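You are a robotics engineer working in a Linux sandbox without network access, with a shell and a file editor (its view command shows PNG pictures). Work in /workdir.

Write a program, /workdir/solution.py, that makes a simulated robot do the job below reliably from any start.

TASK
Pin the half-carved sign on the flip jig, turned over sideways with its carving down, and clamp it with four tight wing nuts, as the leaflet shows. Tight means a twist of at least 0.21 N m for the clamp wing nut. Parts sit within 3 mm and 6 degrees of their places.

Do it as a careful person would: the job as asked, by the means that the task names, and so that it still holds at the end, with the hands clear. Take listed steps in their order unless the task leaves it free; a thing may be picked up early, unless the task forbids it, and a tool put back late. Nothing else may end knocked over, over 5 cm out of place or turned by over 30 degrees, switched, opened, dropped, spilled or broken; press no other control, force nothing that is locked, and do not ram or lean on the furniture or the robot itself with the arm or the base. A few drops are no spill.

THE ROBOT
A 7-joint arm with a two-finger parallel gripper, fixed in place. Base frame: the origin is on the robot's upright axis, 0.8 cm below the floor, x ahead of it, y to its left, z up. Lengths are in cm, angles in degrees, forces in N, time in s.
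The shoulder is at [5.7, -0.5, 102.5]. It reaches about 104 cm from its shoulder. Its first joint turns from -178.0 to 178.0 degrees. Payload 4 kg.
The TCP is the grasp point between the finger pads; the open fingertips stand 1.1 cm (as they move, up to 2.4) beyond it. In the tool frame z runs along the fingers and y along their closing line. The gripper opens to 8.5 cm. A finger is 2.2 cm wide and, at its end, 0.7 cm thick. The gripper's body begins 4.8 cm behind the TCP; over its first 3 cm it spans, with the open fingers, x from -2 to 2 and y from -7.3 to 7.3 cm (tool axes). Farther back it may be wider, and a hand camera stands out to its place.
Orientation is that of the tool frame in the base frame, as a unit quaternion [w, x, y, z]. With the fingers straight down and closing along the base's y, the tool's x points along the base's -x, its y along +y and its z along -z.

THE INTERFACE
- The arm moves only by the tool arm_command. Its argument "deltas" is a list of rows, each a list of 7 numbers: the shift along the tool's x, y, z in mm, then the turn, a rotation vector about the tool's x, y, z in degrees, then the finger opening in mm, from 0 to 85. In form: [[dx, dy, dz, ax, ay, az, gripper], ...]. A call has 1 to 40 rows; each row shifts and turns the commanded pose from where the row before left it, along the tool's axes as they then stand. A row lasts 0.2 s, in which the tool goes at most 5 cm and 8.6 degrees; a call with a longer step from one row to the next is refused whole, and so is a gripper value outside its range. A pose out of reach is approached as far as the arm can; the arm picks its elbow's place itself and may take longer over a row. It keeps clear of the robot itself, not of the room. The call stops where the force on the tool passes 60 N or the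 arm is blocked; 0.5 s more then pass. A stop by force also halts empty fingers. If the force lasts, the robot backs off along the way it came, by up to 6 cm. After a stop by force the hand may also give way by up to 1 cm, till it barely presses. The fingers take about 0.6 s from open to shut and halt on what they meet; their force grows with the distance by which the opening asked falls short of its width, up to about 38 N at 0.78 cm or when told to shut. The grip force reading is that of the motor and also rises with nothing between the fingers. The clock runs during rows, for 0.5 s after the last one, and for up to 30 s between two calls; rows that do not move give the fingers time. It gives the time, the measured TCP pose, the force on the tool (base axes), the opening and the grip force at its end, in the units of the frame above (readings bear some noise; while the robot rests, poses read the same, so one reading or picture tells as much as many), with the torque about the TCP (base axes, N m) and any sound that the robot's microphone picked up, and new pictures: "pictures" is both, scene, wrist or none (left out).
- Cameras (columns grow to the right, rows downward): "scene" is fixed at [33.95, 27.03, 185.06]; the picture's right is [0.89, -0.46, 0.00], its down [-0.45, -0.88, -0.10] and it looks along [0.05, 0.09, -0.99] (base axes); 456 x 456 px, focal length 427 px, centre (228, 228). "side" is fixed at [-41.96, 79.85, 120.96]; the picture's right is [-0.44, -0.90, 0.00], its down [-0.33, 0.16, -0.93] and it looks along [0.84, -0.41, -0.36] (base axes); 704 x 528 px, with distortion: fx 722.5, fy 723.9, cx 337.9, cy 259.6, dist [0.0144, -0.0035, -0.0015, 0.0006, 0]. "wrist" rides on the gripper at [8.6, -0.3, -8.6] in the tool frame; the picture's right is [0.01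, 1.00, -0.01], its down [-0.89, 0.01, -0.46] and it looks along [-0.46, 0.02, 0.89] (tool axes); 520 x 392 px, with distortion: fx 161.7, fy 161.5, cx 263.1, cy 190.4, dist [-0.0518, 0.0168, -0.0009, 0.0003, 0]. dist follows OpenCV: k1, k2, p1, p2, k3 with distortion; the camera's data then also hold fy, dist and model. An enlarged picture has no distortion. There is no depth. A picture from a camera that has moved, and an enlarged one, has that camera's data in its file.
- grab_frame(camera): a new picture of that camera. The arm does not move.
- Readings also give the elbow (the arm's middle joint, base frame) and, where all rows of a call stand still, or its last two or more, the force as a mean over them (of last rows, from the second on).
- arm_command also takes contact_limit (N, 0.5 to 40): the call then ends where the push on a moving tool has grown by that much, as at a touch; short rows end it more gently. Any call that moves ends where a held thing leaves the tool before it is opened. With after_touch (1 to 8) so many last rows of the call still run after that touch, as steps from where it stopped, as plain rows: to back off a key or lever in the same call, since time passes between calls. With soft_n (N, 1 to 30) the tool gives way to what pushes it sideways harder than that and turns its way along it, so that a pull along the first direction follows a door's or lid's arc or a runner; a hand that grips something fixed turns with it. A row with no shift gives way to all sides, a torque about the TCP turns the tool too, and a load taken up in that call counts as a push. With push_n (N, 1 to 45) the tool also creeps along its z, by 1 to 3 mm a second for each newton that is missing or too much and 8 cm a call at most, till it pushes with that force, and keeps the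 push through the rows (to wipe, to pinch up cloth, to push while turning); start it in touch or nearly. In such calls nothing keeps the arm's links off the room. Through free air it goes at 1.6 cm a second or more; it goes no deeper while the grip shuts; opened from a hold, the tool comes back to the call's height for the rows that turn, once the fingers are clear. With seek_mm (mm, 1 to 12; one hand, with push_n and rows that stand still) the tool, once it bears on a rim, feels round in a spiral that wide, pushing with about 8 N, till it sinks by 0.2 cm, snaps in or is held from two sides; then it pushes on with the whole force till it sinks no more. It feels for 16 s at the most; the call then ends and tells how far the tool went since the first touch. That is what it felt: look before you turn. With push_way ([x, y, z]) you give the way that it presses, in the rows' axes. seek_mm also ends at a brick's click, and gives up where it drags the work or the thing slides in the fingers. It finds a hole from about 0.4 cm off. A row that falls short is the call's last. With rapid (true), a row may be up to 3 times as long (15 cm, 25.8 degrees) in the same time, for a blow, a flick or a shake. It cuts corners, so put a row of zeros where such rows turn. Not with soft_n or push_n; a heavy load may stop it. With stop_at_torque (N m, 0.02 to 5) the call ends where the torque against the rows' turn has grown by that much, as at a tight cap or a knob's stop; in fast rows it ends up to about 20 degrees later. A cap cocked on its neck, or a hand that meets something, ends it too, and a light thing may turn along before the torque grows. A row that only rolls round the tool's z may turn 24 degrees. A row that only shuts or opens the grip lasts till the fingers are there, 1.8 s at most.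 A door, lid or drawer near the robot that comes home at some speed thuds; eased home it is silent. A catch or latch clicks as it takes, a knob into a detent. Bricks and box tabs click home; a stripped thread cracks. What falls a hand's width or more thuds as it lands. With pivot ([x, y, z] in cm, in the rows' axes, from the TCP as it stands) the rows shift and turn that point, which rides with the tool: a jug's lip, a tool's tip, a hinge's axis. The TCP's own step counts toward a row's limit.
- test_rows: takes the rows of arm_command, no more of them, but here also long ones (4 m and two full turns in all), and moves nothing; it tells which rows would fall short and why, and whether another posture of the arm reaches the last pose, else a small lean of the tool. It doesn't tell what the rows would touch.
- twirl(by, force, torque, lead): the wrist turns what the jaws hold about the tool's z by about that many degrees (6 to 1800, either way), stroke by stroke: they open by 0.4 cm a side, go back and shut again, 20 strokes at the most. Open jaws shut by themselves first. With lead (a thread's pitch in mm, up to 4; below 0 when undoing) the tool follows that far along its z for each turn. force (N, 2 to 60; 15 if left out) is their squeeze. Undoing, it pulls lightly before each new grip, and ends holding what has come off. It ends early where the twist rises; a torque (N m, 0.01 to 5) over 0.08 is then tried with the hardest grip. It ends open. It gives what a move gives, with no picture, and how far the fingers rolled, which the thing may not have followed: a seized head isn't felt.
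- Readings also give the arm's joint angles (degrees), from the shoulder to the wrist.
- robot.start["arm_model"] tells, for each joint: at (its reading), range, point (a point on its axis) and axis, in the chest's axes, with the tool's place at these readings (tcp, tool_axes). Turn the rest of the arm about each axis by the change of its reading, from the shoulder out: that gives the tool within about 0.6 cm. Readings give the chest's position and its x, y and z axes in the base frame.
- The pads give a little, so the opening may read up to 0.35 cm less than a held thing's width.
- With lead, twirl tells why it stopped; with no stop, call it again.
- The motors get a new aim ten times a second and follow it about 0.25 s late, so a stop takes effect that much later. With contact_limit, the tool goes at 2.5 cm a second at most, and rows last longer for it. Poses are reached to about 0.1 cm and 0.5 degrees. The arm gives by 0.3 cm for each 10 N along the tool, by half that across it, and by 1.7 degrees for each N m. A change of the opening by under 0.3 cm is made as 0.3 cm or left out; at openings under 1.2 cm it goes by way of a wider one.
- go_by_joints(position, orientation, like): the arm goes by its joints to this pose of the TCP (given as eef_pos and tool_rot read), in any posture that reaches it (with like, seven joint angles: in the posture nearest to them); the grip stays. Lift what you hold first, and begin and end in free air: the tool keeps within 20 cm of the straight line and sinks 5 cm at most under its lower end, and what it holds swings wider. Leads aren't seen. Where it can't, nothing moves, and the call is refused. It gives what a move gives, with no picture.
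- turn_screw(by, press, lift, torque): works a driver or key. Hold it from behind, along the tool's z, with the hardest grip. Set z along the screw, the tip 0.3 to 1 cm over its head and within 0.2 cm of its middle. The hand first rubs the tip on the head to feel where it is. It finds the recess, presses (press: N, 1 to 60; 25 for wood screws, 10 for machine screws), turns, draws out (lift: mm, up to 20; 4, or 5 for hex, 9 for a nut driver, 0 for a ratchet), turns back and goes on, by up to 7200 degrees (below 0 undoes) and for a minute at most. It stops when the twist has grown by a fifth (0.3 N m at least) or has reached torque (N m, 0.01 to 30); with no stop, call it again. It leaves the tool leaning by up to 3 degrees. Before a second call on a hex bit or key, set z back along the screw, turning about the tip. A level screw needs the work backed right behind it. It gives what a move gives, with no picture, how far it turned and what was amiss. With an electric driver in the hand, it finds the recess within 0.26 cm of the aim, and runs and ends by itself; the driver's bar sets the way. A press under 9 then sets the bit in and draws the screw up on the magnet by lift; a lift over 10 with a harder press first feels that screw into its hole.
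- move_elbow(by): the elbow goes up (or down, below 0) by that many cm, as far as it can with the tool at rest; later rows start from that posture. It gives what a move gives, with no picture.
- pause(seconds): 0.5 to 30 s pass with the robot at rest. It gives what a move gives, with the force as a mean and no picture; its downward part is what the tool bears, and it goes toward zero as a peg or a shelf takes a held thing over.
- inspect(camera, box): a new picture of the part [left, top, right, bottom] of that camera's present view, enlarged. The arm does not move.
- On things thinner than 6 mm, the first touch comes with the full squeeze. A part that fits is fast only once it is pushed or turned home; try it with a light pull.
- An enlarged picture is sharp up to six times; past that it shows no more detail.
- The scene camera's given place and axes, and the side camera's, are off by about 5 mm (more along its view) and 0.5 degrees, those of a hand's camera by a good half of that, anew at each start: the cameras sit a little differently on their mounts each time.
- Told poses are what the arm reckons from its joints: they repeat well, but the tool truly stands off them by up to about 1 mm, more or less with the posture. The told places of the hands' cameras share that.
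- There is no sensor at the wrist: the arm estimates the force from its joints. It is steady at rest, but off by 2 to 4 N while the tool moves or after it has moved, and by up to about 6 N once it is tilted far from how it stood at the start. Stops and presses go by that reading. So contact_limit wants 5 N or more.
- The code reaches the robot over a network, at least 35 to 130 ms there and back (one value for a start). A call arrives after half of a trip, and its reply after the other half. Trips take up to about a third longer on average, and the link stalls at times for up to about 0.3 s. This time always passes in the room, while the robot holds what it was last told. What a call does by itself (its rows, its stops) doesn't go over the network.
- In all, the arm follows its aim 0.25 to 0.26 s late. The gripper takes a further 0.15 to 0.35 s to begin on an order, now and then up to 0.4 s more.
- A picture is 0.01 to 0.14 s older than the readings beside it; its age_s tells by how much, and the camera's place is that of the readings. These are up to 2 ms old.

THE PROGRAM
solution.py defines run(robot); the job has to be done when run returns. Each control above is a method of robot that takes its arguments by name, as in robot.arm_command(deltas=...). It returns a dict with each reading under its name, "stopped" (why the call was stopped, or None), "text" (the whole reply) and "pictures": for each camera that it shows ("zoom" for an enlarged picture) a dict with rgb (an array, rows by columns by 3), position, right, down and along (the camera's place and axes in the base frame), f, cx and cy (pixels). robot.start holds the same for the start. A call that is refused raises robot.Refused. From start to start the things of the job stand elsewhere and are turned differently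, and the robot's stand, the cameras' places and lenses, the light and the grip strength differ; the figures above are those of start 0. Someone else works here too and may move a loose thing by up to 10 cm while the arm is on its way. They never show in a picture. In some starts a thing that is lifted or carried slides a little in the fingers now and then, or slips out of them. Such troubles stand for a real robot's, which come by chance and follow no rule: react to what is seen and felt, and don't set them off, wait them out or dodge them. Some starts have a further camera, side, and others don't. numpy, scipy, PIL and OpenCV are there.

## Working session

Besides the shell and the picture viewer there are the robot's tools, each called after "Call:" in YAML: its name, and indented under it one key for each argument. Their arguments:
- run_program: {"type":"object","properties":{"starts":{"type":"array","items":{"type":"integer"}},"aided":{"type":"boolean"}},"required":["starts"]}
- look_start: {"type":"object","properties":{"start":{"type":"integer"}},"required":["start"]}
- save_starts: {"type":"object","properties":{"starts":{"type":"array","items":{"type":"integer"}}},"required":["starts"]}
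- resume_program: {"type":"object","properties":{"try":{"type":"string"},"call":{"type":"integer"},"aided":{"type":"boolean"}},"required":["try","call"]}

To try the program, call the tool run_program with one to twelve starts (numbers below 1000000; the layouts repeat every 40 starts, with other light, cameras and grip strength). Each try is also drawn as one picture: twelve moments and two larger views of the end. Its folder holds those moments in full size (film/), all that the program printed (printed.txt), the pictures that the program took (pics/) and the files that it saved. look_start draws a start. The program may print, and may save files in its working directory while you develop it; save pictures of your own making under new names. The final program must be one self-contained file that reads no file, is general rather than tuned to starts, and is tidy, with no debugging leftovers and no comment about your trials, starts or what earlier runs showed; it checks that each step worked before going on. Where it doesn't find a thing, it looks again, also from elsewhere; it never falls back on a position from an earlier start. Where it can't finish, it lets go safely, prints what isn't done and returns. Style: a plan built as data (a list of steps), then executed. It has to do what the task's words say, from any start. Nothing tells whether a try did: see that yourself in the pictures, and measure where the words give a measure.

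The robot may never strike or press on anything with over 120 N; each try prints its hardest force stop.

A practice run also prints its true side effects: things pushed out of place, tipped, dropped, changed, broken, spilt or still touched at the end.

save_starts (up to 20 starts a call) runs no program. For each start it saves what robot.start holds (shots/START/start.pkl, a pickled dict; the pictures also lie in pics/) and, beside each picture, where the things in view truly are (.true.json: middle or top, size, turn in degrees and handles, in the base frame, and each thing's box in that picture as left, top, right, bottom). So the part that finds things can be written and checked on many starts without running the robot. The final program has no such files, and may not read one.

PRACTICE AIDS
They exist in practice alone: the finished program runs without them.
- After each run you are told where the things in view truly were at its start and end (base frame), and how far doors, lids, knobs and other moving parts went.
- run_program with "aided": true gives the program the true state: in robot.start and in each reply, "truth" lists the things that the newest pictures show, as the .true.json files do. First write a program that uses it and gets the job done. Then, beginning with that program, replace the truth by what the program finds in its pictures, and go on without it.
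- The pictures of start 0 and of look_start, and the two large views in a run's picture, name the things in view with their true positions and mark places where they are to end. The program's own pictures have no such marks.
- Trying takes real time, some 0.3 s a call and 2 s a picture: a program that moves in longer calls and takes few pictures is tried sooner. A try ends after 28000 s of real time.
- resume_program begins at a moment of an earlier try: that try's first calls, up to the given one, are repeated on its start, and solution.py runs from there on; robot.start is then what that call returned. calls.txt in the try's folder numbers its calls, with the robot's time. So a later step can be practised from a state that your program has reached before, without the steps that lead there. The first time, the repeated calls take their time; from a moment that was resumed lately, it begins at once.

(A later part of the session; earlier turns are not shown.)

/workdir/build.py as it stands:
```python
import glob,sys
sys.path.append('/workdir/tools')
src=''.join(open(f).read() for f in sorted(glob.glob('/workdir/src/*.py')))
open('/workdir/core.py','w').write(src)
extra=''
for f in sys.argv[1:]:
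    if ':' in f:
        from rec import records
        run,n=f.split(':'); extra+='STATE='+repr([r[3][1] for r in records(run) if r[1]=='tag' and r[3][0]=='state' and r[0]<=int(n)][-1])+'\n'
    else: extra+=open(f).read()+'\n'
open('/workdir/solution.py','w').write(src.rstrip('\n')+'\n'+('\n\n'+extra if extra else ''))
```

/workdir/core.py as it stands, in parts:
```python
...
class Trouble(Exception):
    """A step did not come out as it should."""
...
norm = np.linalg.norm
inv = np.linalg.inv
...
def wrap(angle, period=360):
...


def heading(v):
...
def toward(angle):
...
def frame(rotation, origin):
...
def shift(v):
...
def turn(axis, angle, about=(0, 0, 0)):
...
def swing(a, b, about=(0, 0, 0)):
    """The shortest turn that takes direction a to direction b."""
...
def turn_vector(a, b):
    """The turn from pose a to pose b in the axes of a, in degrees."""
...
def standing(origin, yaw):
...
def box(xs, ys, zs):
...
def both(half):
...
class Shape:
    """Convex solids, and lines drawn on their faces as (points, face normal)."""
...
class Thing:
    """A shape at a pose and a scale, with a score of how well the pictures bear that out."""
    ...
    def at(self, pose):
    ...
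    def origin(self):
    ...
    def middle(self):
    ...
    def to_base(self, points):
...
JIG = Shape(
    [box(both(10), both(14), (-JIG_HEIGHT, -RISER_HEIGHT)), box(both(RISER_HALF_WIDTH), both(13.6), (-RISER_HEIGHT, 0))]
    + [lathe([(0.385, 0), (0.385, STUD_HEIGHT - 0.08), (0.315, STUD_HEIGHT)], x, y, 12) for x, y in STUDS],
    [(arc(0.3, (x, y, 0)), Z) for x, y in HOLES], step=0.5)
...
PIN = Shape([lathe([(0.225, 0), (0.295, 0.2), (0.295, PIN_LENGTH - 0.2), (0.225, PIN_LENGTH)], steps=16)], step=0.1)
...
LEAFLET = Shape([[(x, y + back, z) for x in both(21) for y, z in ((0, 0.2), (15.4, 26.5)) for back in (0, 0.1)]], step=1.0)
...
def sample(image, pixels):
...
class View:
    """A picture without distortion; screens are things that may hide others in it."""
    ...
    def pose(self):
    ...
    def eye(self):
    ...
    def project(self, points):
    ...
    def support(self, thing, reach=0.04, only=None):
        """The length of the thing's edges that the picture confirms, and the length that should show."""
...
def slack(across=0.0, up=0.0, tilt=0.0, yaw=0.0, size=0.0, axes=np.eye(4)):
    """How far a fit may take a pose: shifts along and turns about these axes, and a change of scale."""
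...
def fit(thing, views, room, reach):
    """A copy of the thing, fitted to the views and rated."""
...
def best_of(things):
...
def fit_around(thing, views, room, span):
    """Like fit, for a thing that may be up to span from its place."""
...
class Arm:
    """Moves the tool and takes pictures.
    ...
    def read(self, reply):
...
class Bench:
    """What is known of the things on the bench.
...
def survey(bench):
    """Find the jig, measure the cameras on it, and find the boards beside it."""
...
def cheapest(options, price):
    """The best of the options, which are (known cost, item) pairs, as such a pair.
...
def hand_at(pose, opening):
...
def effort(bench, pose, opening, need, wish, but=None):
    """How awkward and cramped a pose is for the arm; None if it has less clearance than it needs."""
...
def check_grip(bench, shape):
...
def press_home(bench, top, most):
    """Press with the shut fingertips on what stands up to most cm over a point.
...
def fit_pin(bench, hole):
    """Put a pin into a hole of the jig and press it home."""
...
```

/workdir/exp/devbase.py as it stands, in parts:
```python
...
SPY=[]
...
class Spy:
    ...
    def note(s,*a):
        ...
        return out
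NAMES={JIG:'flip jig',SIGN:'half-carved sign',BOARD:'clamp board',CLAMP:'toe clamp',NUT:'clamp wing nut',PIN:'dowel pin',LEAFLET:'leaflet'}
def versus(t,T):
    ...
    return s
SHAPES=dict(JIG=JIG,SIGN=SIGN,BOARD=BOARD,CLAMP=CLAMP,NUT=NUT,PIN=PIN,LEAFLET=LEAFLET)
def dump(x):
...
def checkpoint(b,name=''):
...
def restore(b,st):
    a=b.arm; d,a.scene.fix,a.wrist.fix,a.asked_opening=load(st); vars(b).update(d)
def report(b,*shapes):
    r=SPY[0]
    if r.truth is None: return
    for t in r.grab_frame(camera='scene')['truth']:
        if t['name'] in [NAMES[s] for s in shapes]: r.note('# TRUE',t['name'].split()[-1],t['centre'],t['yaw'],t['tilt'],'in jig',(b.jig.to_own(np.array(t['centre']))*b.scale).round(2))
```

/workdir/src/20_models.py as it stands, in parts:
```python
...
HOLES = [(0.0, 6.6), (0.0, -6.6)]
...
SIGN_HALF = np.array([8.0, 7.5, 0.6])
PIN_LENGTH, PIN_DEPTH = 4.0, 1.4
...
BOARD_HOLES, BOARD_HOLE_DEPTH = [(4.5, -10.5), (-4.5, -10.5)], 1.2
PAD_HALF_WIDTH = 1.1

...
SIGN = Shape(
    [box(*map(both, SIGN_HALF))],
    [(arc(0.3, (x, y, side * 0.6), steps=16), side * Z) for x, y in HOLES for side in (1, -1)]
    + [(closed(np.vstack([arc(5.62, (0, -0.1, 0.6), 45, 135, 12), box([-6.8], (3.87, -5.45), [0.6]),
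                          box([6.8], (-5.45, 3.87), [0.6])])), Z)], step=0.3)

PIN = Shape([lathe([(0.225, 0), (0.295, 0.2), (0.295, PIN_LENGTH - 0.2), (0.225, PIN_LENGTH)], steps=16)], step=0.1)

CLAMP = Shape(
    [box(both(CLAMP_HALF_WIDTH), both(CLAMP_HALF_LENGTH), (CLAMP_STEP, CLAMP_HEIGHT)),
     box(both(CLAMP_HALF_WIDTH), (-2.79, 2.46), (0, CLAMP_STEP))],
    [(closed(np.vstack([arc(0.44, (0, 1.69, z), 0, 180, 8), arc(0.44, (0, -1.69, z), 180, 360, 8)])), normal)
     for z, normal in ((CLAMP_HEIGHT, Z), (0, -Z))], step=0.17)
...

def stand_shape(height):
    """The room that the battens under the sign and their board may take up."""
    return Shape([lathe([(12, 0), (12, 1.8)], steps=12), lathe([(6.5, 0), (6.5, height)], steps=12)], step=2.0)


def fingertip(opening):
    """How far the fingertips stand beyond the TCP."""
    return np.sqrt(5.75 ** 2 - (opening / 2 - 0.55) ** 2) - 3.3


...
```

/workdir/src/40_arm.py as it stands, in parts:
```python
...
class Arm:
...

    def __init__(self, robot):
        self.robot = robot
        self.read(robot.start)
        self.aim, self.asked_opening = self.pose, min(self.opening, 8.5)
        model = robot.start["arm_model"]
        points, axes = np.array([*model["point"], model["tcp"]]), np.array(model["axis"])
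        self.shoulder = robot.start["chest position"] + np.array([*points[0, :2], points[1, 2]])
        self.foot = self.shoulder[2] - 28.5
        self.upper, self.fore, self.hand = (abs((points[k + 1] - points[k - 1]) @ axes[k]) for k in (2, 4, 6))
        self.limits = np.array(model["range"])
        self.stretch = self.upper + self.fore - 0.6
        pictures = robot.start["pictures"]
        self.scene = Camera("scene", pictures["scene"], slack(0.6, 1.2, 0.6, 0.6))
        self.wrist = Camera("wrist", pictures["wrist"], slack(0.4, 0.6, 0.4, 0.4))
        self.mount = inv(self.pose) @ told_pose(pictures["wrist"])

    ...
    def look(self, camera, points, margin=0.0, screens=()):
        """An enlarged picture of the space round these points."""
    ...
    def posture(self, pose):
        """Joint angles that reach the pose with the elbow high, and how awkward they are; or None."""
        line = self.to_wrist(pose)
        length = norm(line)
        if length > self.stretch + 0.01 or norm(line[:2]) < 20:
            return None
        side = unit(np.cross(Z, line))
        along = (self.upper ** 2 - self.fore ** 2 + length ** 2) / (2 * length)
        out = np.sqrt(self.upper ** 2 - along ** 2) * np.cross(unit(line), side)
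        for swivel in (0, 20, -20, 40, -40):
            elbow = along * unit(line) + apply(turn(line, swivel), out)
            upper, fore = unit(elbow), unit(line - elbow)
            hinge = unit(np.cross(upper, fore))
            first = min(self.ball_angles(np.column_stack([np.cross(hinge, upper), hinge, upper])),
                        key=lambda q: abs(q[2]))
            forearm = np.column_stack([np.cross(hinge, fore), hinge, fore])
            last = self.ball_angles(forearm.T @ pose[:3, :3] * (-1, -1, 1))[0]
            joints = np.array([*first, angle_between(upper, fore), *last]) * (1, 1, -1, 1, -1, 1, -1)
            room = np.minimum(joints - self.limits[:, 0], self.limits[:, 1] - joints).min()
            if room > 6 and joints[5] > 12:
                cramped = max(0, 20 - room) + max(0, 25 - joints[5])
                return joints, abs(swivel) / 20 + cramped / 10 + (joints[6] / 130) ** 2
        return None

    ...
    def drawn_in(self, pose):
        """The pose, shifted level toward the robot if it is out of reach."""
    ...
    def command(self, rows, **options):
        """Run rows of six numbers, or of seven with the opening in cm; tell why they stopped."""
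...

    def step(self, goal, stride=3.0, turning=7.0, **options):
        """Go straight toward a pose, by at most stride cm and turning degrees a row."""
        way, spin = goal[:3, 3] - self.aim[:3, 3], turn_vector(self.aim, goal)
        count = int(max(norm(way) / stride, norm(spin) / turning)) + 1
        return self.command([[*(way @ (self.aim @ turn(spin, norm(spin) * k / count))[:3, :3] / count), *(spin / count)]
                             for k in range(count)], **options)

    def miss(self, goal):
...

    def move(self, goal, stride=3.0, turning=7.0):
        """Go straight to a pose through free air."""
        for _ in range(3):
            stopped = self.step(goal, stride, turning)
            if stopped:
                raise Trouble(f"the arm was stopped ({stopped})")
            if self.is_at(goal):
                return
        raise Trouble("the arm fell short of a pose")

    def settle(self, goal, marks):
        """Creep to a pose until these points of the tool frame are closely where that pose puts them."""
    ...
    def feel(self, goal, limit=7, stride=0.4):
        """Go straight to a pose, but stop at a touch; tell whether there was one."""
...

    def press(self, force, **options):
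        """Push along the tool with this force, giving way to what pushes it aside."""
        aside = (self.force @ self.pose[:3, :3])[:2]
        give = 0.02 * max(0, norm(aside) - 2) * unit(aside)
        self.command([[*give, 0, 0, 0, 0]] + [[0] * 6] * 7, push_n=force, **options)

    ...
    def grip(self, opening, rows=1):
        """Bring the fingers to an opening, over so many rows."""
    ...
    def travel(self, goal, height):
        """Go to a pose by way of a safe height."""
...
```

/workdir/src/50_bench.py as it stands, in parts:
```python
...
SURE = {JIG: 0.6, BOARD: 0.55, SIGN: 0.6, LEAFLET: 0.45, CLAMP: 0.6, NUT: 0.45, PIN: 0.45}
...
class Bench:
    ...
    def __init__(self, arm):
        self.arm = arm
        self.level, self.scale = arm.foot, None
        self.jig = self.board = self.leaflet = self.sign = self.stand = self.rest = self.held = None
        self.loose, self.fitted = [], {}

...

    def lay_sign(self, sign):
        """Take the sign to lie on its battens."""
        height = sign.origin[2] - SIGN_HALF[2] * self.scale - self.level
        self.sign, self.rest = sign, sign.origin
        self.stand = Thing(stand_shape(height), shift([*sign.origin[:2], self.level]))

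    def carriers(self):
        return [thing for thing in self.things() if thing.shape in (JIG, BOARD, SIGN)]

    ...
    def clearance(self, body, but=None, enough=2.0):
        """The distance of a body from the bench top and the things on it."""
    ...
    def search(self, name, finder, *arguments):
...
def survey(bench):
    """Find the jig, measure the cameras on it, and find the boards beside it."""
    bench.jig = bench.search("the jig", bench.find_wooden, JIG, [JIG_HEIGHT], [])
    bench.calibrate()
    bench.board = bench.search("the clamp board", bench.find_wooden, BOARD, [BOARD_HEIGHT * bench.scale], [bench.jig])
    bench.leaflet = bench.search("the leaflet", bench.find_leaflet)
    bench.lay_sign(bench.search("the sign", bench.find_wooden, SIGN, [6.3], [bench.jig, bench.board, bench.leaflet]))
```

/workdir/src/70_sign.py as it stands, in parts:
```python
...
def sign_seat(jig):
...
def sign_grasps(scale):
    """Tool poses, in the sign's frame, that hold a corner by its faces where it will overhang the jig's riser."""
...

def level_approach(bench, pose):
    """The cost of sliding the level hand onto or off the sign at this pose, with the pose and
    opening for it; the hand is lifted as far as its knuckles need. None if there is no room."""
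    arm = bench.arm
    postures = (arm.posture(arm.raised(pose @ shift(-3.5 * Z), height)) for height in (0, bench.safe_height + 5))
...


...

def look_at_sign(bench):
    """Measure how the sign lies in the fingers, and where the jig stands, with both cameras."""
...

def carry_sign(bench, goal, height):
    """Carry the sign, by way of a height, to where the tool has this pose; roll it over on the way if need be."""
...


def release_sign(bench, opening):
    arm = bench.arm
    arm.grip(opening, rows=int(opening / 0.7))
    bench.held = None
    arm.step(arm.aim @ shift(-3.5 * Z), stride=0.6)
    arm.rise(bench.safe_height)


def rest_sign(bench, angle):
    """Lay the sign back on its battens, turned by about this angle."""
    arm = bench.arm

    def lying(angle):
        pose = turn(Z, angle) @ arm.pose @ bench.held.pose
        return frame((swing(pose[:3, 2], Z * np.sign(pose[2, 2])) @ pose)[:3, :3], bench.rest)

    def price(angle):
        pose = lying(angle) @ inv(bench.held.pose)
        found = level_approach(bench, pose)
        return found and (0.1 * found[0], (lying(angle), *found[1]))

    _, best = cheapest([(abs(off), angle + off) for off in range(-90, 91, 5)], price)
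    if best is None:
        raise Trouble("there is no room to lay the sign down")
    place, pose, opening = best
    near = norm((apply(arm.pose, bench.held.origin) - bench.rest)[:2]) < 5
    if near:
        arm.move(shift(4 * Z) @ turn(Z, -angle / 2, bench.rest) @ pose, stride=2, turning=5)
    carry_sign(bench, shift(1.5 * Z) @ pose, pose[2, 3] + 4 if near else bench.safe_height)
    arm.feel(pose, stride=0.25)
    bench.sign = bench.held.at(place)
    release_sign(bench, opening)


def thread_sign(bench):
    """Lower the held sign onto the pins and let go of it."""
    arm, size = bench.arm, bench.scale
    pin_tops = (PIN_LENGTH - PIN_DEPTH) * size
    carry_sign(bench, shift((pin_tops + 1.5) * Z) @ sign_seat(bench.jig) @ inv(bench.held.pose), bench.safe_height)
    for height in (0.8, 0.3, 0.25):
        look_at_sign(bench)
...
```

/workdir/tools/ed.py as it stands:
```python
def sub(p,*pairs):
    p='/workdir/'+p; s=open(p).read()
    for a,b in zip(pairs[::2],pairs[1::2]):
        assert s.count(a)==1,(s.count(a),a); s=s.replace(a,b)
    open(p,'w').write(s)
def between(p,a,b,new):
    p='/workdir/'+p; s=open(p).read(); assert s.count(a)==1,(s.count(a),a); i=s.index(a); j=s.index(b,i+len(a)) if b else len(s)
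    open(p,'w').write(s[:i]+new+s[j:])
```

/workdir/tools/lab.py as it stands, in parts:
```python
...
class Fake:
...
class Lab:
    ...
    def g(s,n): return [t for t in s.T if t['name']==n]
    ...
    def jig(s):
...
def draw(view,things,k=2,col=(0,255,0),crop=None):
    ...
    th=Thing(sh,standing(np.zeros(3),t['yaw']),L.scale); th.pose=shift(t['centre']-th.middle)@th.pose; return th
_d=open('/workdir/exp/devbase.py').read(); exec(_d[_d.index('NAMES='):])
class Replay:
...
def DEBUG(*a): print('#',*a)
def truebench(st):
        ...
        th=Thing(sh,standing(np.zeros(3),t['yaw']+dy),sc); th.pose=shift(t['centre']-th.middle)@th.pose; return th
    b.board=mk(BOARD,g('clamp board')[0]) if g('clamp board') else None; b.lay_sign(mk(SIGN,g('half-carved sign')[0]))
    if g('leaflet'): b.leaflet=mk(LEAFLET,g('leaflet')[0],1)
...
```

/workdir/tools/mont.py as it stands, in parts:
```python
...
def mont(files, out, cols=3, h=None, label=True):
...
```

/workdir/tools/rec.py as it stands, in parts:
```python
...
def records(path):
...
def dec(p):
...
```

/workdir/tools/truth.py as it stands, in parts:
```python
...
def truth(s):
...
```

```bash
cd /workdir && cat > /tmp/t4.py <<'E'
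exec(open('/workdir/tools/lab.py').read())
from truth import truth
for st in list(range(20))+list(range(40,48)):
    T=truth(st); g=lambda n:[t for t in T if t['name']==n]
    s=g('flip jig')[0]['size'][1]/28; S=g('half-carved sign')[0]
    if g('batten board'):
        B=g('batten board')[0]; d=np.array(S['centre'])-B['centre']
        print(st,round(s,3),B['size'],np.round(np.array(B['size'])/s,2),B['yaw'],wrap(S['yaw']-B['yaw']),(d@turn(Z,B['yaw'])[:3,:3]).round(1)[:2], 'az',round(heading(np.array(B['centre'])-(5.7,-.5,0))), 'jig',g('flip jig')[0]['yaw'])
    else: print(st,'-')
E
python3 /tmp/t4.py; ls runs/016_start4/pics | tail -22 | tr '\n' ' '; ls runs/016_start4 runs/016_start4/film
```

```text
0 -
1 1.046 [13.3, 16.0, 5.6] [12.71 15.29  5.35] -40.0 -46.0 [ 1.6 -2.1] az 75 jig -49.0
2 1.018 [12.6, 18.3, 5.5] [12.38 17.98  5.4 ] -35.0 19.0 [ 1.  -2.5] az 74 jig -50.0
3 -
4 -
5 -
6 -
7 -
8 -
9 1.025 [13.4, 17.2, 5.6] [13.07 16.78  5.46] -16.0 -89.0 [1.1 0.5] az 90 jig -35.0
10 1.021 [12.9, 17.7, 5.4] [12.63 17.33  5.29] -56.0 -120.0 [-1.6 -1.6] az 85 jig -39.0
11 1.046 [13.3, 16.5, 5.5] [12.71 15.77  5.26] -44.0 -25.0 [2.1 0. ] az 79 jig 133.0
12 -
13 -
14 -
15 -
16 -
17 0.954 [13.5, 16.6, 5.3] [14.16 17.41  5.56] -51.0 159.0 [ 1.  -2.4] az 73 jig -56.0
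18 -
19 -
40 -
41 1.046 [13.3, 16.0, 5.6] [12.71 15.29  5.35] -40.0 -46.0 [ 1.6 -2.1] az 75 jig -49.0
42 1.018 [12.6, 18.3, 5.5] [12.38 17.98  5.4 ] -35.0 19.0 [ 1.  -2.5] az 74 jig -50.0
43 -
44 -
45 -
46 -
47 -
173_scene.json 173_scene.png 179_zoom.json 179_zoom.png 180_zoom.json 180_zoom.png 183_zoom.json 183_zoom.png 184_zoom.json 184_zoom.png 194_zoom.json 194_zoom.png 195_zoom.json 195_zoom.png 200_scene.json 200_scene.png 202_scene.json 202_scene.png 203_zoom.json 203_zoom.png 204_zoom.json 204_zoom.png runs/016_start4:
calls.txt
film
film.png
log.txt
pics
printed.txt
rec.pkl
solution.py

runs/016_start4/film:
00_0s.png
01_24s.png
02_42s.png
03_58s.png
04_76s.png
05_93s.png
06_105s.png
07_127s.png
08_152s.png
09_178s.png
10_210s.png
11_217s.png
```

```bash
cd /workdir && python3 - <<'E'
import cv2,sys
sys.path.append('tools')
from mont import mont
a=cv2.imread('runs/016_start4/pics/200_scene.png'); import glob
b=cv2.imread(sorted(glob.glob('runs/016_start7/pics/*scene.png'))[-1])
mont([a,b,cv2.resize(cv2.imread('runs/016_start4/film/10_210s.png'),(456,342))],'view/m.png',3)
E
```

```text
(no output)
```

View /workdir/view/m.png

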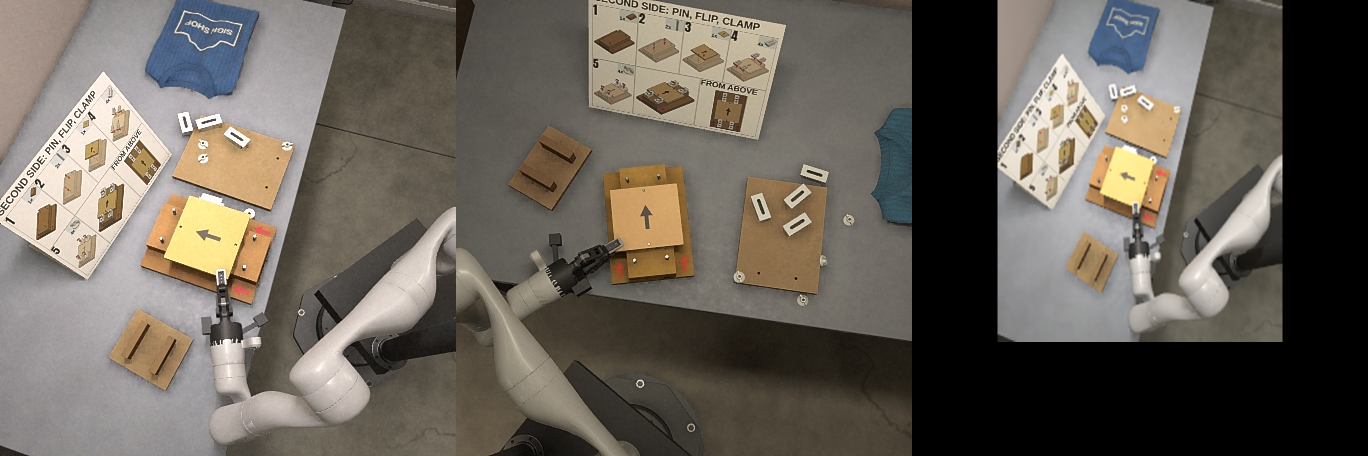

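```bash
cd /workdir && for r in 016_start4 016_start7; do python3 - $r <<'E'
import sys; exec(open('/workdir/tools/lab.py').read())
R=records(sys.argv[1]); o=[]
for n,name,kw,r in R:
    if name=='tag': o.append(f'|{n}|')
    if name=='inspect' and n>100: o.append(f"{n}{kw['camera'][0]}")
print(' '.join(o))
E
done
```

```text
|29| |91| 101w 109w 110w |125| 135s 136w 146s 147w |148| 153s 154w 157s 158w 167s 168w |173| 176s 177w
|29| |93| 103w 111w 112w |128| 136s 137w 145s 146w |147| 159s 160w 168s 169w |170| 185s 186w 194s 195w |196| 201s 202w 206s 207w 211s 212w |214| 217s 218w
```

```bash
cd /workdir && cat > tools/show.py <<'E'
import sys; sys.path.append('/workdir/tools')
from rec import records,dec
from mont import mont
import cv2
ims=[]
for a in sys.argv[3:]:
    run,ns=a.split(':'); R={r[0]:r for r in records(run) if r[1]=='inspect'}
    for n in ns.split(','):
        im=dec(R[int(n)][3]['pictures']['zoom'])['rgb'][:,:,::-1].copy(); cv2.putText(im,f'{run[9:]}:{n}',(4,20),0,.7,(0,255,0),2); ims.append(im)
mont(ims,'/workdir/view/m.png',int(sys.argv[1]),int(sys.argv[2]))
E
python3 tools/show.py 4 270 016_start4:135,136,158,147 016_start7:136,137,160,186
```

```text
(no output)
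```

View /workdir/view/m.png

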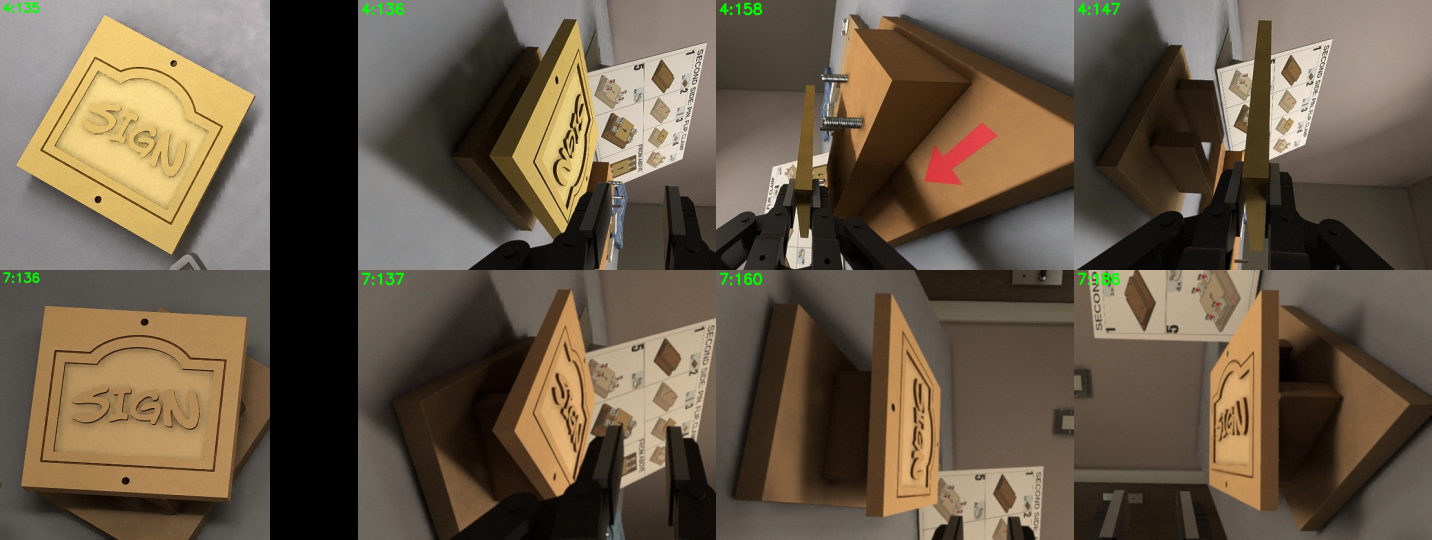

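```bash
cd /workdir && cat >> tools/lab.py <<'E'
class Run:
    """a recorded run: bench at a checkpoint, views by call number, truths"""
    def __init__(s,name,n=10**6):
        s.R=records(name); s.a=Arm(Fake(rstart(s.R))); s.b=Bench(s.a); s.state(n)
    def state(s,n):
        st=[r[3][1] for r in s.R if r[1]=='tag' and r[3][0]=='state']; ns=[r[0] for r in s.R if r[1]=='tag' and r[3][0]=='state']
        restore(s.b,([x for x,k in zip(st,ns) if k<=n] or st[:1])[-1]); return s.b
    def view(s,n,screens=()):
        s.a.read([r[3] for r in s.R if r[0]<=n and isinstance(r[3],dict) and 'eef_pos' in r[3]][-1])
        r=[r for r in s.R if r[0]==n and r[1]=='inspect'][0]; c=r[2]['camera']
        return View(getattr(s.a,c),dec(r[3]['pictures']['zoom']),[Thing((fingers_shape if c=='wrist' else hand_shape)(round(s.a.opening,1)),s.a.pose),*screens])
    def true(s,name,n=10**6):
        for r in s.R[::-1]:
            if r[0]<=n and isinstance(r[3],dict):
                c=[t for t in r[3].get('truth') or () if t['name']==name]
                if c: return c
E
cat > /tmp/t5.py <<'E'
exec(open('/workdir/tools/lab.py').read())
def mk(p): 
    wx,wy,h,bx,b0,b1,H=p
    return Shape([box(both(wx),both(wy),(0,h))]+[box(both(bx),(s*b0,s*b1),(h,H)) for s in (1,-1)],step=.4)
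ims=[]
for name,ns,n0 in (('016_start4',(136,147),125),('016_start7',(137,146),128)):
    r=Run(name,n0); T=r.true('batten board'); print(T); T=T[0]; b=r.b
    V=[r.view(ns[0],[b.sign])]; r.state(ns[1]+2); v=r.view(ns[1]); v.screens.append(b.held.at(r.a.pose@b.held.pose)); V.append(v)
    p=np.array([T['size'][0]/2,T['size'][1]/2,1.7,5,3,4.5,T['size'][2]]); th=Thing(mk(p),standing([*T['centre'][:2],b.level],T['yaw']))
    def sc(p,reach):
        t=Thing(mk(p),th.pose); f,e=np.sum([v.support(t,reach) for v in V],0); return f/e
    for reach in (.25,.1,.05):
        for k in (2,3,4,5,3,4,5):
            c=[p+np.eye(7)[k]*d for d in np.arange(-6,7)*reach]; p=max([q for q in c if q[5]>q[4]+.4],key=lambda q:sc(q,reach))
        th=fit(Thing(mk(p),th.pose),V,slack(.3,.1,0,1),reach*1.5)
    print(p,th.score,b.scale); ims+=[draw(v,[th],1) for v in V]
mont(ims,'view/m.png',4,270)
E
python3 /tmp/t5.py
```

```text
[{'name': 'batten board', 'centre': [28.1, 64.4, 77.6], 'size': [13.2, 15.9, 5.4], 'yaw': -63.0, 'tilt': 0, 'foot_top_z': [74.9, 80.4]}]
[6.6  7.95 1.7  4.5  2.85 4.6  5.4 ] 0.60784083624403 1.0806982512767245
[{'name': 'batten board', 'centre': [46.7, 55.2, 76.3], 'size': [12.2, 17.3, 5.7], 'yaw': -82.0, 'tilt': 0, 'foot_top_z': [73.4, 79.2]}]
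[6.1  8.65 1.7  4.2  3.2  4.9  5.7 ] 0.46803959656703276 0.9400894294499949
```

View /workdir/view/m.png

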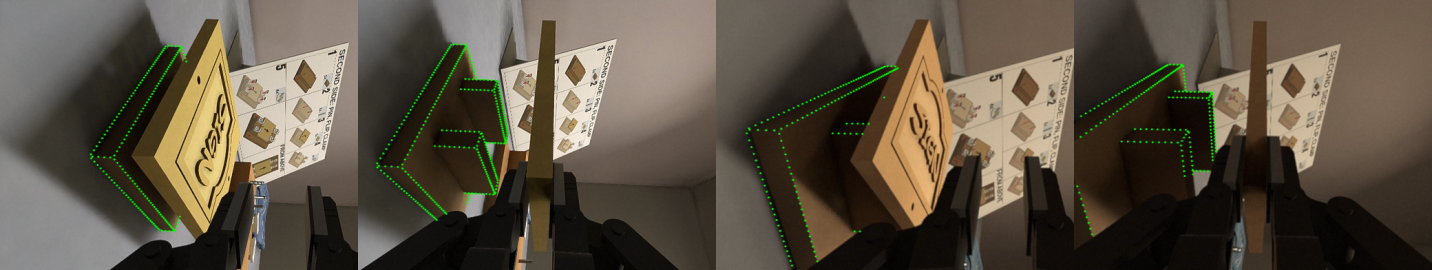

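```bash
cd /workdir && cat > /tmp/t5.py <<'E'
exec(open('/workdir/tools/lab.py').read())
ims=[]
for name,n in (('016_start4',176),('016_start7',217)):
    r=Run(name); b=r.b; v=r.view(n); s=fit(b.held.at(r.a.pose@b.held.pose),[v],slack(.3,0,0,1),.3)
    g=np.linspace(-5,5,401); P=s.to_base(np.array([[(x,y,-.6) for x in g] for y in g[::-1]]))
    im=sample(v.rgb,v.project(P))[:,:,::-1].copy(); dark=im.astype(int).sum(2)<.75*np.median(im.astype(int).sum(2))
    for y in range(40,380,16):
        xs=g[dark[y]]; print(f'{g[::-1][y]:.1f}:',f'{xs.min():.2f},{xs.max():.2f}' if len(xs) else '',end=' ')
    ys=g[::-1][dark.any(1)]; print('|',ys.min(),ys.max(),g[::-1][dark.sum(1).argmax()],dark.sum(1).max()/80)
print(r.a.limits,r.a.upper,r.a.fore,r.a.hand)
for n in sorted(glob.glob('runs/*/rec.pkl')):
    x=[r for r in records(n) if r[1]=='test_rows']
    if x: print(n,{k:v for k,v in x[-1][3].items() if k not in('truth',)}); break
E
python3 /tmp/t5.py
```

```text
4.0:  3.6:  3.2:  2.8: -0.10,0.08 2.4: -0.33,0.30 2.0: -0.55,0.53 1.6: -0.77,0.75 1.2: -1.00,0.98 0.8: -1.22,1.18 0.4: -1.45,1.40 0.0: -0.47,0.43 -0.4: -0.47,0.43 -0.8: -0.50,0.45 -1.2: -0.47,0.43 -1.6: -0.47,0.43 -2.0: -0.50,0.45 -2.4: -0.47,0.43 -2.8: -0.50,0.43 -3.2:  -3.6:  -4.0:  -4.4:  | -2.975 2.9750000000000005 0.375 1.4625
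4.0:  3.6:  3.2:  2.8: -0.10,0.10 2.4: -0.33,0.33 2.0: -0.58,0.55 1.6: -0.77,0.78 1.2: -1.00,1.00 0.8: -1.22,1.20 0.4: -1.45,1.45 0.0: -0.45,0.48 -0.4: -0.47,0.48 -0.8: -0.47,0.45 -1.2: -0.47,0.48 -1.6: -0.47,0.45 -2.0: -0.47,0.48 -2.4: -0.47,0.45 -2.8: -0.47,0.48 -3.2:  -3.6:  -4.0:  -4.4:  | -2.975 2.95 0.35000000000000053 1.4875
[[-175.  175.]
 [-126.  126.]
 [-175.  175.]
 [   2.  145.]
 [-175.  175.]
 [-117.  117.]
 [-175.  175.]] 42.076251 31.444546 30.950796000000004
runs/015_start19/rec.pkl {'stopped': None, 'text': "would fall short: row 19, 20, 21, 22, 23, 24, 25, 26, 27, 28, 29, 30 (row 19: the arm would meet the robot's body; short by 2.7 cm and 3.0 degrees; another posture of the arm reaches the last pose)", 'would fall short': "row 19, 20, 21, 22, 23, 24, 25, 26, 27, 28, 29, 30 (row 19: the arm would meet the robot's body; short by 2.7 cm and 3.0 degrees; another posture of the arm reaches the last pose)", 'pictures': {}}
```

```bash
cd /workdir && cat > /tmp/e.py <<'E'
import sys; sys.path.append('/workdir/tools')
from ed import *
sub('src/20_models.py','''                          box([6.8], (-5.45, 3.87), [0.6])])), Z)], step=0.3)
''','''                          box([6.8], (-5.45, 3.87), [0.6])])), Z)]
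    + [(np.array([(side * x, y, -0.6) for x, y in ((0, 3), (1.5, 0.35), (0.48, 0.35), (0.48, -3), (0, -3))]), -Z)
       for side in (1, -1)], step=0.3)

STANDS = [Shape([box(both(6.5), both(8.5 * length), (0, 1.7))]
                + [box(both(4.5), (3.1 * end, 4.9 * end), (1.7, STAND_HEIGHT)) for end in both(length)], step=0.5)
          for length in (1, 0.94, 1.06)]
''','PAD_HALF_WIDTH = 1.1','STAND_HEIGHT = 5.5\nPAD_HALF_WIDTH = 1.1')
between('src/20_models.py','def stand_shape','def fingertip','')
sub('src/40_arm.py','''        self.limits = np.array(model["range"])
''','''        self.limits = np.array(model["range"])
        self.limits[0, 1] = self.MAST_ANGLE
''','''    def __init__(self, robot):
        self.robot = robot''','''    MAST_ANGLE = 112  # beyond this angle of its first joint the arm would meet the camera mast

    def __init__(self, robot):
        self.robot = robot''','(0, 20, -20, 40, -40)','(0, 15, -15, 30, -30, 45, -45, 60, -60)',
'if room > 6 and joints[5] > 12:','if room > 3 and joints[5] > 12 and elbow[2] > -8:',
'''    def step(self, goal, stride=3.0, turning=7.0, **options):
        """Go straight toward a pose, by at most stride cm and turning degrees a row."""
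        way, spin = goal[:3, 3] - self.aim[:3, 3], turn_vector(self.aim, goal)
        count = int(max(norm(way) / stride, norm(spin) / turning)) + 1
        return self.command([[*(way @ (self.aim @ turn(spin, norm(spin) * k / count))[:3, :3] / count), *(spin / count)]
                             for k in range(count)], **options)
''','''    def step(self, goal, stride=3.0, turning=7.0, via=(), **options):
        """Go straight toward a pose, by at most stride cm and turning degrees a row."""
        rows = []
        for start, end in zip([self.aim, *via], [*via, goal]):
            way, spin = end[:3, 3] - start[:3, 3], turn_vector(start, end)
            count = int(max(norm(way) / stride, norm(spin) / turning)) + 1
            rows += [[*(way @ (start @ turn(spin, norm(spin) * k / count))[:3, :3] / count), *(spin / count)]
                     for k in range(count)]
        return self.command(rows, **options)
''','''    def move(self, goal, stride=3.0, turning=7.0):
        """Go straight to a pose through free air."""
        for _ in range(3):
            stopped = self.step(goal, stride, turning)''','''    def move(self, goal, stride=3.0, turning=7.0, via=()):
        """Go straight to a pose through free air."""
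        for path in (via, (), ()):
            stopped = self.step(goal, stride, turning, path)''')
sub('src/50_bench.py','self.stand = self.rest = self.held','self.stand = self.held',
'''    bench.lay_sign(bench.search("the sign", bench.find_wooden, SIGN, [6.3], [bench.jig, bench.board, bench.leaflet]))
''','''    find_sign(bench)
    bench.stand = Thing(STANDS[0], standing([*bench.sign.origin[:2], bench.level], heading(bench.sign.origin) - 90))


def find_sign(bench):
    bench.sign = bench.search("the sign", bench.find_wooden, SIGN, [STAND_HEIGHT + SIGN_HALF[2]],
                              [bench.jig, bench.board, bench.leaflet], (np.eye(4), turn(Y, 180)))
''')
between('src/50_bench.py','    def lay_sign','    def carriers','')
between('src/70_sign.py','def level_approach','def look_at_sign','''def levered(bench, pose, pitch, tipped=0.0):
    """The tool pose and the opening with which a hand that points down by pitch pinches the sign, while the sign
    is tipped up over its far batten. Pose is the flat grasp of the lying sign; tipped by pitch, it is flat again."""
    thickness, ahead, askew = 2 * SIGN_HALF[2] * bench.scale, pose[:3, 2], np.radians(pitch - tipped)
    hinge, under = np.cross(Z, ahead), pose[:3, 3] - thickness / 2 * Z
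    width = (thickness + fingertip(thickness) * np.sin(askew)) / np.cos(askew)
    far = max((corner - under) @ ahead for corner in bench.stand.corners if corner[2] > bench.stand.middle[2])
    pinch = turn(hinge, pitch - tipped, under) @ shift((width - thickness) / 2 * Z) @ pose
    return turn(hinge, tipped, under + far * ahead) @ pinch, width


def backed(pose):
    return pose @ shift(-3.5 * Z)


def stoop_path(bench, pose):
    """Poses that lead from high up, with the fingers down, to above a more level pose.
    On that way a held sign clears the bench, and its weight doesn't twist it in the fingers."""
    arm = bench.arm
    top = frame((swing(pose[:3, 2], -Z) @ pose)[:3, :3], arm.shoulder + 54 * toward(heading(pose[:3, 3] - arm.shoulder)))
    path = [between(top, pose, share) for share in np.linspace(0, 1, 7)]
    return [arm.drawn_in(shift((bench.safe_height - 18.5 * way[2, 2] - way[2, 3]) * Z) @ way) for way in path]


def path_cost(arm, path):
    """How awkward a path is at its worst; None if the arm can't follow it."""
    postures = []
    for posture in map(arm.posture, path):
        if posture is None or postures and np.abs(posture[0] - postures[-1][0]).max() > 70:
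            return None
        postures.append(posture)
    return max(cost for _, cost in postures)


def straighten_up(bench):
    arm = bench.arm
    if arm.pose[2, 2] > -0.85:
        top, *path = stoop_path(bench, arm.aim)
        arm.step(top, 2.5, 6, path[::-1])


def stoop_to(bench, pose):
    top, *path = stoop_path(bench, pose)
    straighten_up(bench)
    bench.arm.travel(top, top[2, 3] - 8)
    bench.arm.move(pose, 2.5, 6, path)


def stance_at_stand(bench, pose):
    """The cost and the least pitch of the hand with which the sign can be taken or laid down in this flat grasp."""
    for pitch in (6, 12, 18, 26, 34):
        pinch, width = levered(bench, pose, pitch)
        if effort(bench, pinch, width + 1, 0.25, 0.3, bench.sign) is None:
            continue
        flat = levered(bench, pose, pitch, pitch)[0]
        costs = [path_cost(bench.arm, [pinch, end, *stoop_path(bench, end)[::-1]]) for end in (backed(pinch), flat)]
        if None not in costs and bench.clearance(hand_at(backed(pinch), width + 1), bench.sign, 0.3) > 0.25:
            return max(costs) + (pitch / 15) ** 2, pitch
    return np.inf, None


def stance_at_jig(bench, pose):
    """The cost and the least height over its seat at which the sign can be let go from this grasp."""
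    cost = path_cost(bench.arm, [pose, backed(pose), *stoop_path(bench, pose)[::-1]])
    for lift in np.linspace(0.1, (PIN_LENGTH - PIN_DEPTH) * bench.scale - 0.7, 6) if cost is not None else ():
        if all(bench.clearance(hand_at(shift(lift * Z) @ way, 2.2), bench.sign, 0.3) > 0.2 for way in (pose, backed(pose))):
            return cost + lift ** 2, lift
    return np.inf, None


def plan_sign(bench):
    """How to take the sign from its battens: the grasp and, if it isn't to go to the jig in that grasp,
    the pose in which to lay it back on the battens so that a better one can follow."""
    sign, grasps = bench.sign, sign_grasps(bench.scale)

    def lying(angle):
        return frame((turn(Z, angle) @ sign.pose)[:3, :3], [*bench.stand.origin[:2], sign.origin[2]]) if angle else sign.pose

    @lru_cache(maxsize=None)
    def at_stand(k, angle):
        return stance_at_stand(bench, lying(angle) @ grasps[k][1])[0]

    @lru_cache(maxsize=None)
    def to_jig(angle):
        return cheapest(at_jig, lambda k: (at_stand(k, angle), k))

    at_jig = [(cost + stance_at_jig(bench, sign_seat(bench.jig) @ grasp)[0], k) for k, (cost, grasp) in enumerate(grasps)]
    if min(at_jig)[0] == np.inf:
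        raise Trouble("there is no room to bring the sign to the jig")

    def price(option):
        k, angle = option
        if not angle or at_stand(k, angle) == np.inf:
            return None if angle else (0, option)
        then = np.mean([min(to_jig((angle + off) % 360)[0], 30) for off in (-15, 0, 15)])
        return at_stand(k, angle) + then - min(at_jig)[0], option

    options = [(to_jig(0)[0], (to_jig(0)[1], 0))]
    options += [(3 + cost + at_stand(k, 0) + min(at_jig)[0], (k, angle))
                for (k, (cost, _)), angle in product(enumerate(grasps), range(15, 360, 15))]
    _, best = cheapest(options, price)
    if best is None:
        raise Trouble("there is no room to take hold of the sign")
    return grasps[best[0]][1], lying(best[1]) if best[1] else None


def sign_views(bench, points, margin=1.5):
    return [bench.arm.look(camera, points, margin) for camera in (bench.arm.scene, bench.arm.wrist)]


def measure_sign(bench):
    """Measure the sign, and the stand that it lies on, with both cameras."""
    sign = bench.sign
    views = sign_views(bench, np.vstack([sign.corners, bench.stand.corners]), 3)
    guesses = [sign.at(frame((turn(Z, yaw) @ sign.pose)[:3, :3], sign.origin)) for yaw in (0, -6, 6)]
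    sign = best_of(fit_around(guess, views, slack(0.5, 0.3, 0.1, 3), span) for guess in guesses for span in (0.8, 2))
    sign = fit(sign, views, slack(0.5, 0.3, 0.1, 3), 0.2)
    if sign.score < SURE[SIGN] - 0.1:
        raise Trouble("the sign is not where it was seen")
    for view in views:
        view.screens += [sign, bench.jig]
    room = slack(1, 0, 0, 5, 0.02)
    rough = [fit(Thing(STANDS[0], standing([*(sign.origin[:2] + offset), bench.level], yaw)), views, room, 0.7)
             for offset in product((-2, 0, 2), repeat=2) for yaw in range(0, 180, 12)]
    bench.sign = sign
    bench.stand = best_of(fit_around(Thing(shape, guess.pose), views, room, 0.8) for shape in STANDS
                          for guess in sorted(rough, key=lambda thing: -thing.score)[:3])


def approach_sign(bench):
    """Bring the hand before the corner by which the sign is to be taken; give that plan."""
    arm = bench.arm
    for _ in range(4):
        grasp, turned = plan_sign(bench)
        pose = bench.sign.pose @ grasp
        pitch = stance_at_stand(bench, pose)[1]
        pinch, width = levered(bench, pose, pitch)
        above = shift(5 * Z) @ backed(pinch)
        arm.grip(width + 1)
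        DEBUG('plan', pitch, turned is None, arm.miss(above), norm(turn_vector(arm.pose, above)))
        if arm.miss(above) < 6 and norm(turn_vector(arm.pose, above)) < 35:
            arm.move(above, 1.5, 4)
            return pose, pitch, turned
        stoop_to(bench, above)
        measure_sign(bench)
    raise Trouble("the sign can't be measured well enough")


def take_sign(bench):
    """Lift the sign off its battens; give the pose in which it has to be laid back there, if any."""
    arm = bench.arm
    pose, pitch, turned = approach_sign(bench)
    pinch = levered(bench, pose, pitch)[0]
    for goal in (backed(pinch), pinch):
        if not arm.reach(goal):
            arm.step(backed(arm.aim))
            raise Trouble("the hand met something on its way to the sign")
    arm.grip(0)
    DEBUG('pinch', arm.opening, levered(bench, pose, pitch)[1])
    bench.held, bench.sign = bench.sign.at(inv(pose) @ bench.sign.pose), None
    path = [levered(bench, pose, pitch, share * pitch)[0] for share in (0.33, 0.66, 1)]
    arm.move(shift(3 * Z) @ path[-1], 0.5, via=path)
    check_grip(bench, SIGN)
    return turned


''')
between('src/70_sign.py','def carry_sign',None,'''def release_sign(bench, opening):
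    arm = bench.arm
    arm.grip(opening)
    bench.held = None
    arm.step(backed(arm.aim), stride=0.6)
    straighten_up(bench)


def rest_sign(bench, place):
    """Lay the sign back on its battens, in about this pose."""
    arm = bench.arm

    def price(angle):
        lying = place @ turn(Z, angle)
        pose = lying @ inv(bench.held.pose)
        pose = swing(pose[:3, 1], Z * np.sign(pose[2, 1]), pose[:3, 3]) @ pose
        pose[2, 3] = lying[2, 3]
        cost, pitch = stance_at_stand(bench, pose)
        return cost, (lying, pose, pitch)

    _, best = cheapest([(abs(angle) / 2, angle) for angle in range(-180, 180, 5)], price)
    if best is None:
        raise Trouble("there is no room to lay the sign down")
    lying, pose, pitch = best
    path = [levered(bench, pose, pitch, share * pitch)[0] for share in (1, 0.66, 0.33)]
    stoop_to(bench, shift(2 * Z) @ path[0])
    check_grip(bench, SIGN)
    pinch, width = levered(bench, pose, pitch)
    arm.step(pinch, 0.4, via=path)
    DEBUG('down', arm.opening, width, arm.force)
    bench.sign = bench.held.at(lying)
    release_sign(bench, width + 1)


def thread_sign(bench):
    """Lower the held sign onto the pins and let go of it."""
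    arm, pin_tops = bench.arm, (PIN_LENGTH - PIN_DEPTH) * bench.scale
    stoop_to(bench, shift((pin_tops + 1.5) * Z) @ sign_seat(bench.jig) @ inv(bench.held.pose))
    for seek in (0, 2, 3):
        for height in (0.8, 0.3, 0.25):
            look_at_sign(bench)
            pose = sign_seat(bench.jig) @ inv(bench.held.pose)
            arm.settle(shift((pin_tops + height) * Z) @ pose, bench.held.to_base([(*hole, 0) for hole in HOLES]))
        lift = stance_at_jig(bench, pose)[1]
        if lift is None:
            raise Trouble("there is no room to lower the sign in this grasp")
        if seek:
            arm.command([[0] * 6] * 10, push_n=6, seek_mm=seek, push_way=(-arm.pose[2, :3]).tolist())
        DEBUG('lift', lift, seek)
        if arm.reach(shift((pose[2, 3] + lift - arm.aim[2, 3]) * Z) @ arm.aim, 0.12):
            bench.sign = bench.fitted[SIGN] = bench.held.at(sign_seat(bench.jig))
            return release_sign(bench, 2.2)
        arm.step(shift((pose[2, 3] + pin_tops + 1.5 - arm.aim[2, 3]) * Z) @ arm.aim, 0.4)
    raise Trouble("the sign doesn't go onto the pins")


def fit_sign(bench):
    """Turn the sign over and put it on the pins."""
    for _ in range(4):
        turned = take_sign(bench)
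        look_at_sign(bench)
        if turned is None:
            break
        rest_sign(bench, turned)
    else:
        raise Trouble("the sign could not be got into a good grip")
    thread_sign(bench)
    proud = press_home(bench, bench.jig.to_base(2 * SIGN_HALF[2] * Z), PIN_LENGTH - PIN_DEPTH)
    DEBUG('proud', proud)


''')
sub('src/40_arm.py','''    def press(self, force''','''    def reach(self, goal, stride=0.4):
        """Feel the way to a pose; tell whether the tool got there."""
        return any(not self.feel(goal, limit, stride) or self.miss(goal) < 0.25 for limit in (7, 5))

    def press(self, force''')
sub('tools/lab.py',"b.lay_sign(mk(SIGN,g('half-carved sign')[0]))","""b.sign=mk(SIGN,g('half-carved sign')[0])
    b.stand=mk(STANDS[0],g('batten board')[0],1) if g('batten board') else Thing(STANDS[0], standing([*b.sign.origin[:2], b.level], heading(b.sign.origin) - 120))""")
E
python3 /tmp/e.py; cat > /tmp/t.py <<'E'
exec(open('/workdir/tools/lab.py').read())
for st in range(int(sys.argv[1]),20,2):
    b=truebench(st); o=f'{st:2d} '; t0=time.time()
    for k in range(6):
        b.sign.pose=b.sign.pose@turn(Z,60*(k>0))
        try:
            g,t=plan_sign(b); c,p=stance_at_stand(b,b.sign.pose@g); s=f'{p}({c:.0f})'
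            if t is not None:
                s+=f'>{stance_at_stand(b,t@g)[1]}'; old=b.sign; b.sign=old.at(t); g,t=plan_sign(b); s+=f'>{stance_at_stand(b,b.sign.pose@g)[1]}'+('!' if t is not None else ''); b.sign=old
            if t is None: s+=f' L{stance_at_jig(b,sign_seat(b.jig)@g)[1]:.1f}'
        except Trouble as e: s=str(e)[-10:]
        o+=s+' | '
    print(o,round(time.time()-t0))
E
python3 /tmp/t.py 0 > /tmp/o0 & python3 /tmp/t.py 1 > /tmp/o1; wait; sort -n /tmp/o0 /tmp/o1
```

```text
 0 26(3) L0.5 | 26(3) L0.5 | 18(2)>26>6 L2.0 | 6(1)>6>6! | 6(2)>6>6! | 6(2)>6>26! |  15
 1 12(4)>18>6 L0.1 | 12(4) L0.1 | 34(7) L0.9 | 12(4)>34>6 L0.1 | 34(9)>18>18 L0.1 | 12(4) L0.1 |  14
 2 6(4) L0.5 | 6(3)>12>6 L1.6 | 12(4)>6>26! | 6(4)>6>6! | 26(6)>6>34! | 34(7)>6>6 L0.5 |  13
 3 12(1)>6>6 L2.0 | 12(1)>6>6! | 6(1)>6>6! | 18(2)>6>6! | 34(6) L0.5 | 6(1) L2.0 |  12
 4 6(3) L0.1 | 6(2)>6>6 L0.1 | 26(3) L0.1 | 6(2) L1.7 | 26(4)>6>6 L1.7 | 26(4)>18>6 L0.1 |  14
 5 26(7)>12>34 L1.3 | 26(3)>18>34 L2.1 | 18(6) L1.3 | 26(4)>26>12 L1.3 | 34(5) L1.3 | 18(5)>26>18 L1.7 |  23
 6 6(3) L0.8 | 6(3)>12>6 L0.8 | 18(4)>18>6! | 6(3)>6>6! | 18(4)>18>18! | 18(3)>34>6 L0.8 |  21
 7 18(2) L0.8 | 12(2) L1.1 | 26(3) L1.8 | 6(1)>12>18 L1.8 | 12(2)>12>6! | 26(3)>18>18 L0.8 |  17
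 8 26(6)>12>6 L0.5 | 6(3) L0.5 | 6(3)>12>6 L0.5 | 6(3)>6>18! | 12(4)>26>12 L1.6 | 6(3) L1.6 |  15
 9 34(6)>34>34! | 34(6)>34>34 L1.6 | 6(4) L1.6 | 6(4)>26>6 L0.8 | 12(3)>6>12! | 6(4)>6>6! |  19
10 18(2)>26>18 L0.8 | 26(7)>18>18 L1.6 | 18(2)>18>26 L0.5 | 26(7) L0.5 | 18(3)>18>18 L0.5 | 18(5) L0.5 |  19
11 26(6)>26>18 L0.1 | 26(6)>26>18 L0.1 | 12(4) L0.1 | 34(8)>12>18 L1.6 | 12(4) L1.6 | 12(4)>26>12 L2.0 |  15
12 26(5)>18>18 L0.5 | 6(2)>6>6! | 6(3)>34>18 L0.5 | 6(3)>34>34 L0.5 | 6(2) L2.0 | 6(3) L2.0 |  21
13 26(5) L0.8 | 18(4)>18>18 L0.5 | 26(7)>18>18 L0.5 | 6(3) L0.5 | 18(4) L0.5 | 12(3) L0.8 |  14
14 6(1)>18>6! | 6(2)>6>18! | 6(1)>18>18! | 6(4) L1.7 | 6(2) L1.7 | 18(2) L1.7 |  20
15 18(4)>26>6! | 6(3)>6>26 L1.9 | 6(3)>6>6! | 26(4) L1.9 | 26(5)>18>26 L1.9 | 34(6)>34>26 L1.9 |  21
16 26(6) L0.5 | 26(7)>18>12 L0.5 | 18(5)>26>12 L0.5 | 26(6)>12>18 L0.5 | 12(4) L0.5 | 18(5)>26>12! |  19
17 26(6)>6>18 L0.8 | 12(4)>26>18 L0.8 | 18(6) L1.4 | 18(4)>6>18 L0.8 | 12(4) L0.8 | 12(4)>18>26 L1.4 |  26
18 6(3)>34>26 L1.1 | 18(3)>26>6 L0.8 | 6(4) L0.8 | 18(2)>12>18 L0.8 | 18(2) L0.8 | 26(4) L1.1 |  24
19 26(7)>34>26 L0.5 | 34(5)>26>34! | 26(7) L0.5 | 26(5)>34>34 L0.5 | 34(9) L0.5 | 34(9)>18>26! |  13
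```

```bash
cd /workdir && python3 - <<'E'
import sys; sys.path.append('/workdir/tools')
from ed import *
sub('src/70_sign.py','options += [(3 + cost','options += [(7 + cost',
'''        stoop_to(bench, above)
        measure_sign(bench)
''','''        stoop_to(bench, above)
        measure_sign(bench)
        CHECK(bench.sign, bench.stand)
''','''        look_at_sign(bench)
        if turned is None:''','''        look_at_sign(bench)
        CHECK(bench.held.at(bench.arm.pose @ bench.held.pose)); checkpoint(bench, 'taken')
        if turned is None:''')
sub('exp/devbase.py',"LEAFLET:'leaflet'}","LEAFLET:'leaflet',**{s:'batten board' for s in STANDS}}",
"LEAFLET=LEAFLET)","LEAFLET=LEAFLET,**{f'ST{k}':s for k,s in enumerate(STANDS)})",
"def report(b","def CHECK(*things):\n    for t in things: SPY[0].note('# CHECK',versus(t,SPY[0].truth))\ndef report(b")
E
cat > exp/t_sign.py <<'E'
def run(robot):
    r=Spy(robot); a=Arm(r); b=Bench(a)
    survey(b); checkpoint(b,'survey')
    for hole in HOLES:
        DEBUG('proud',fit_pin(b,hole)); checkpoint(b,'pin')
    fit_sign(b); checkpoint(b,'sign'); report(b,SIGN,JIG,PIN)
E
python3 build.py exp/devbase.py exp/t_sign.py
```

```text
(no output)
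```

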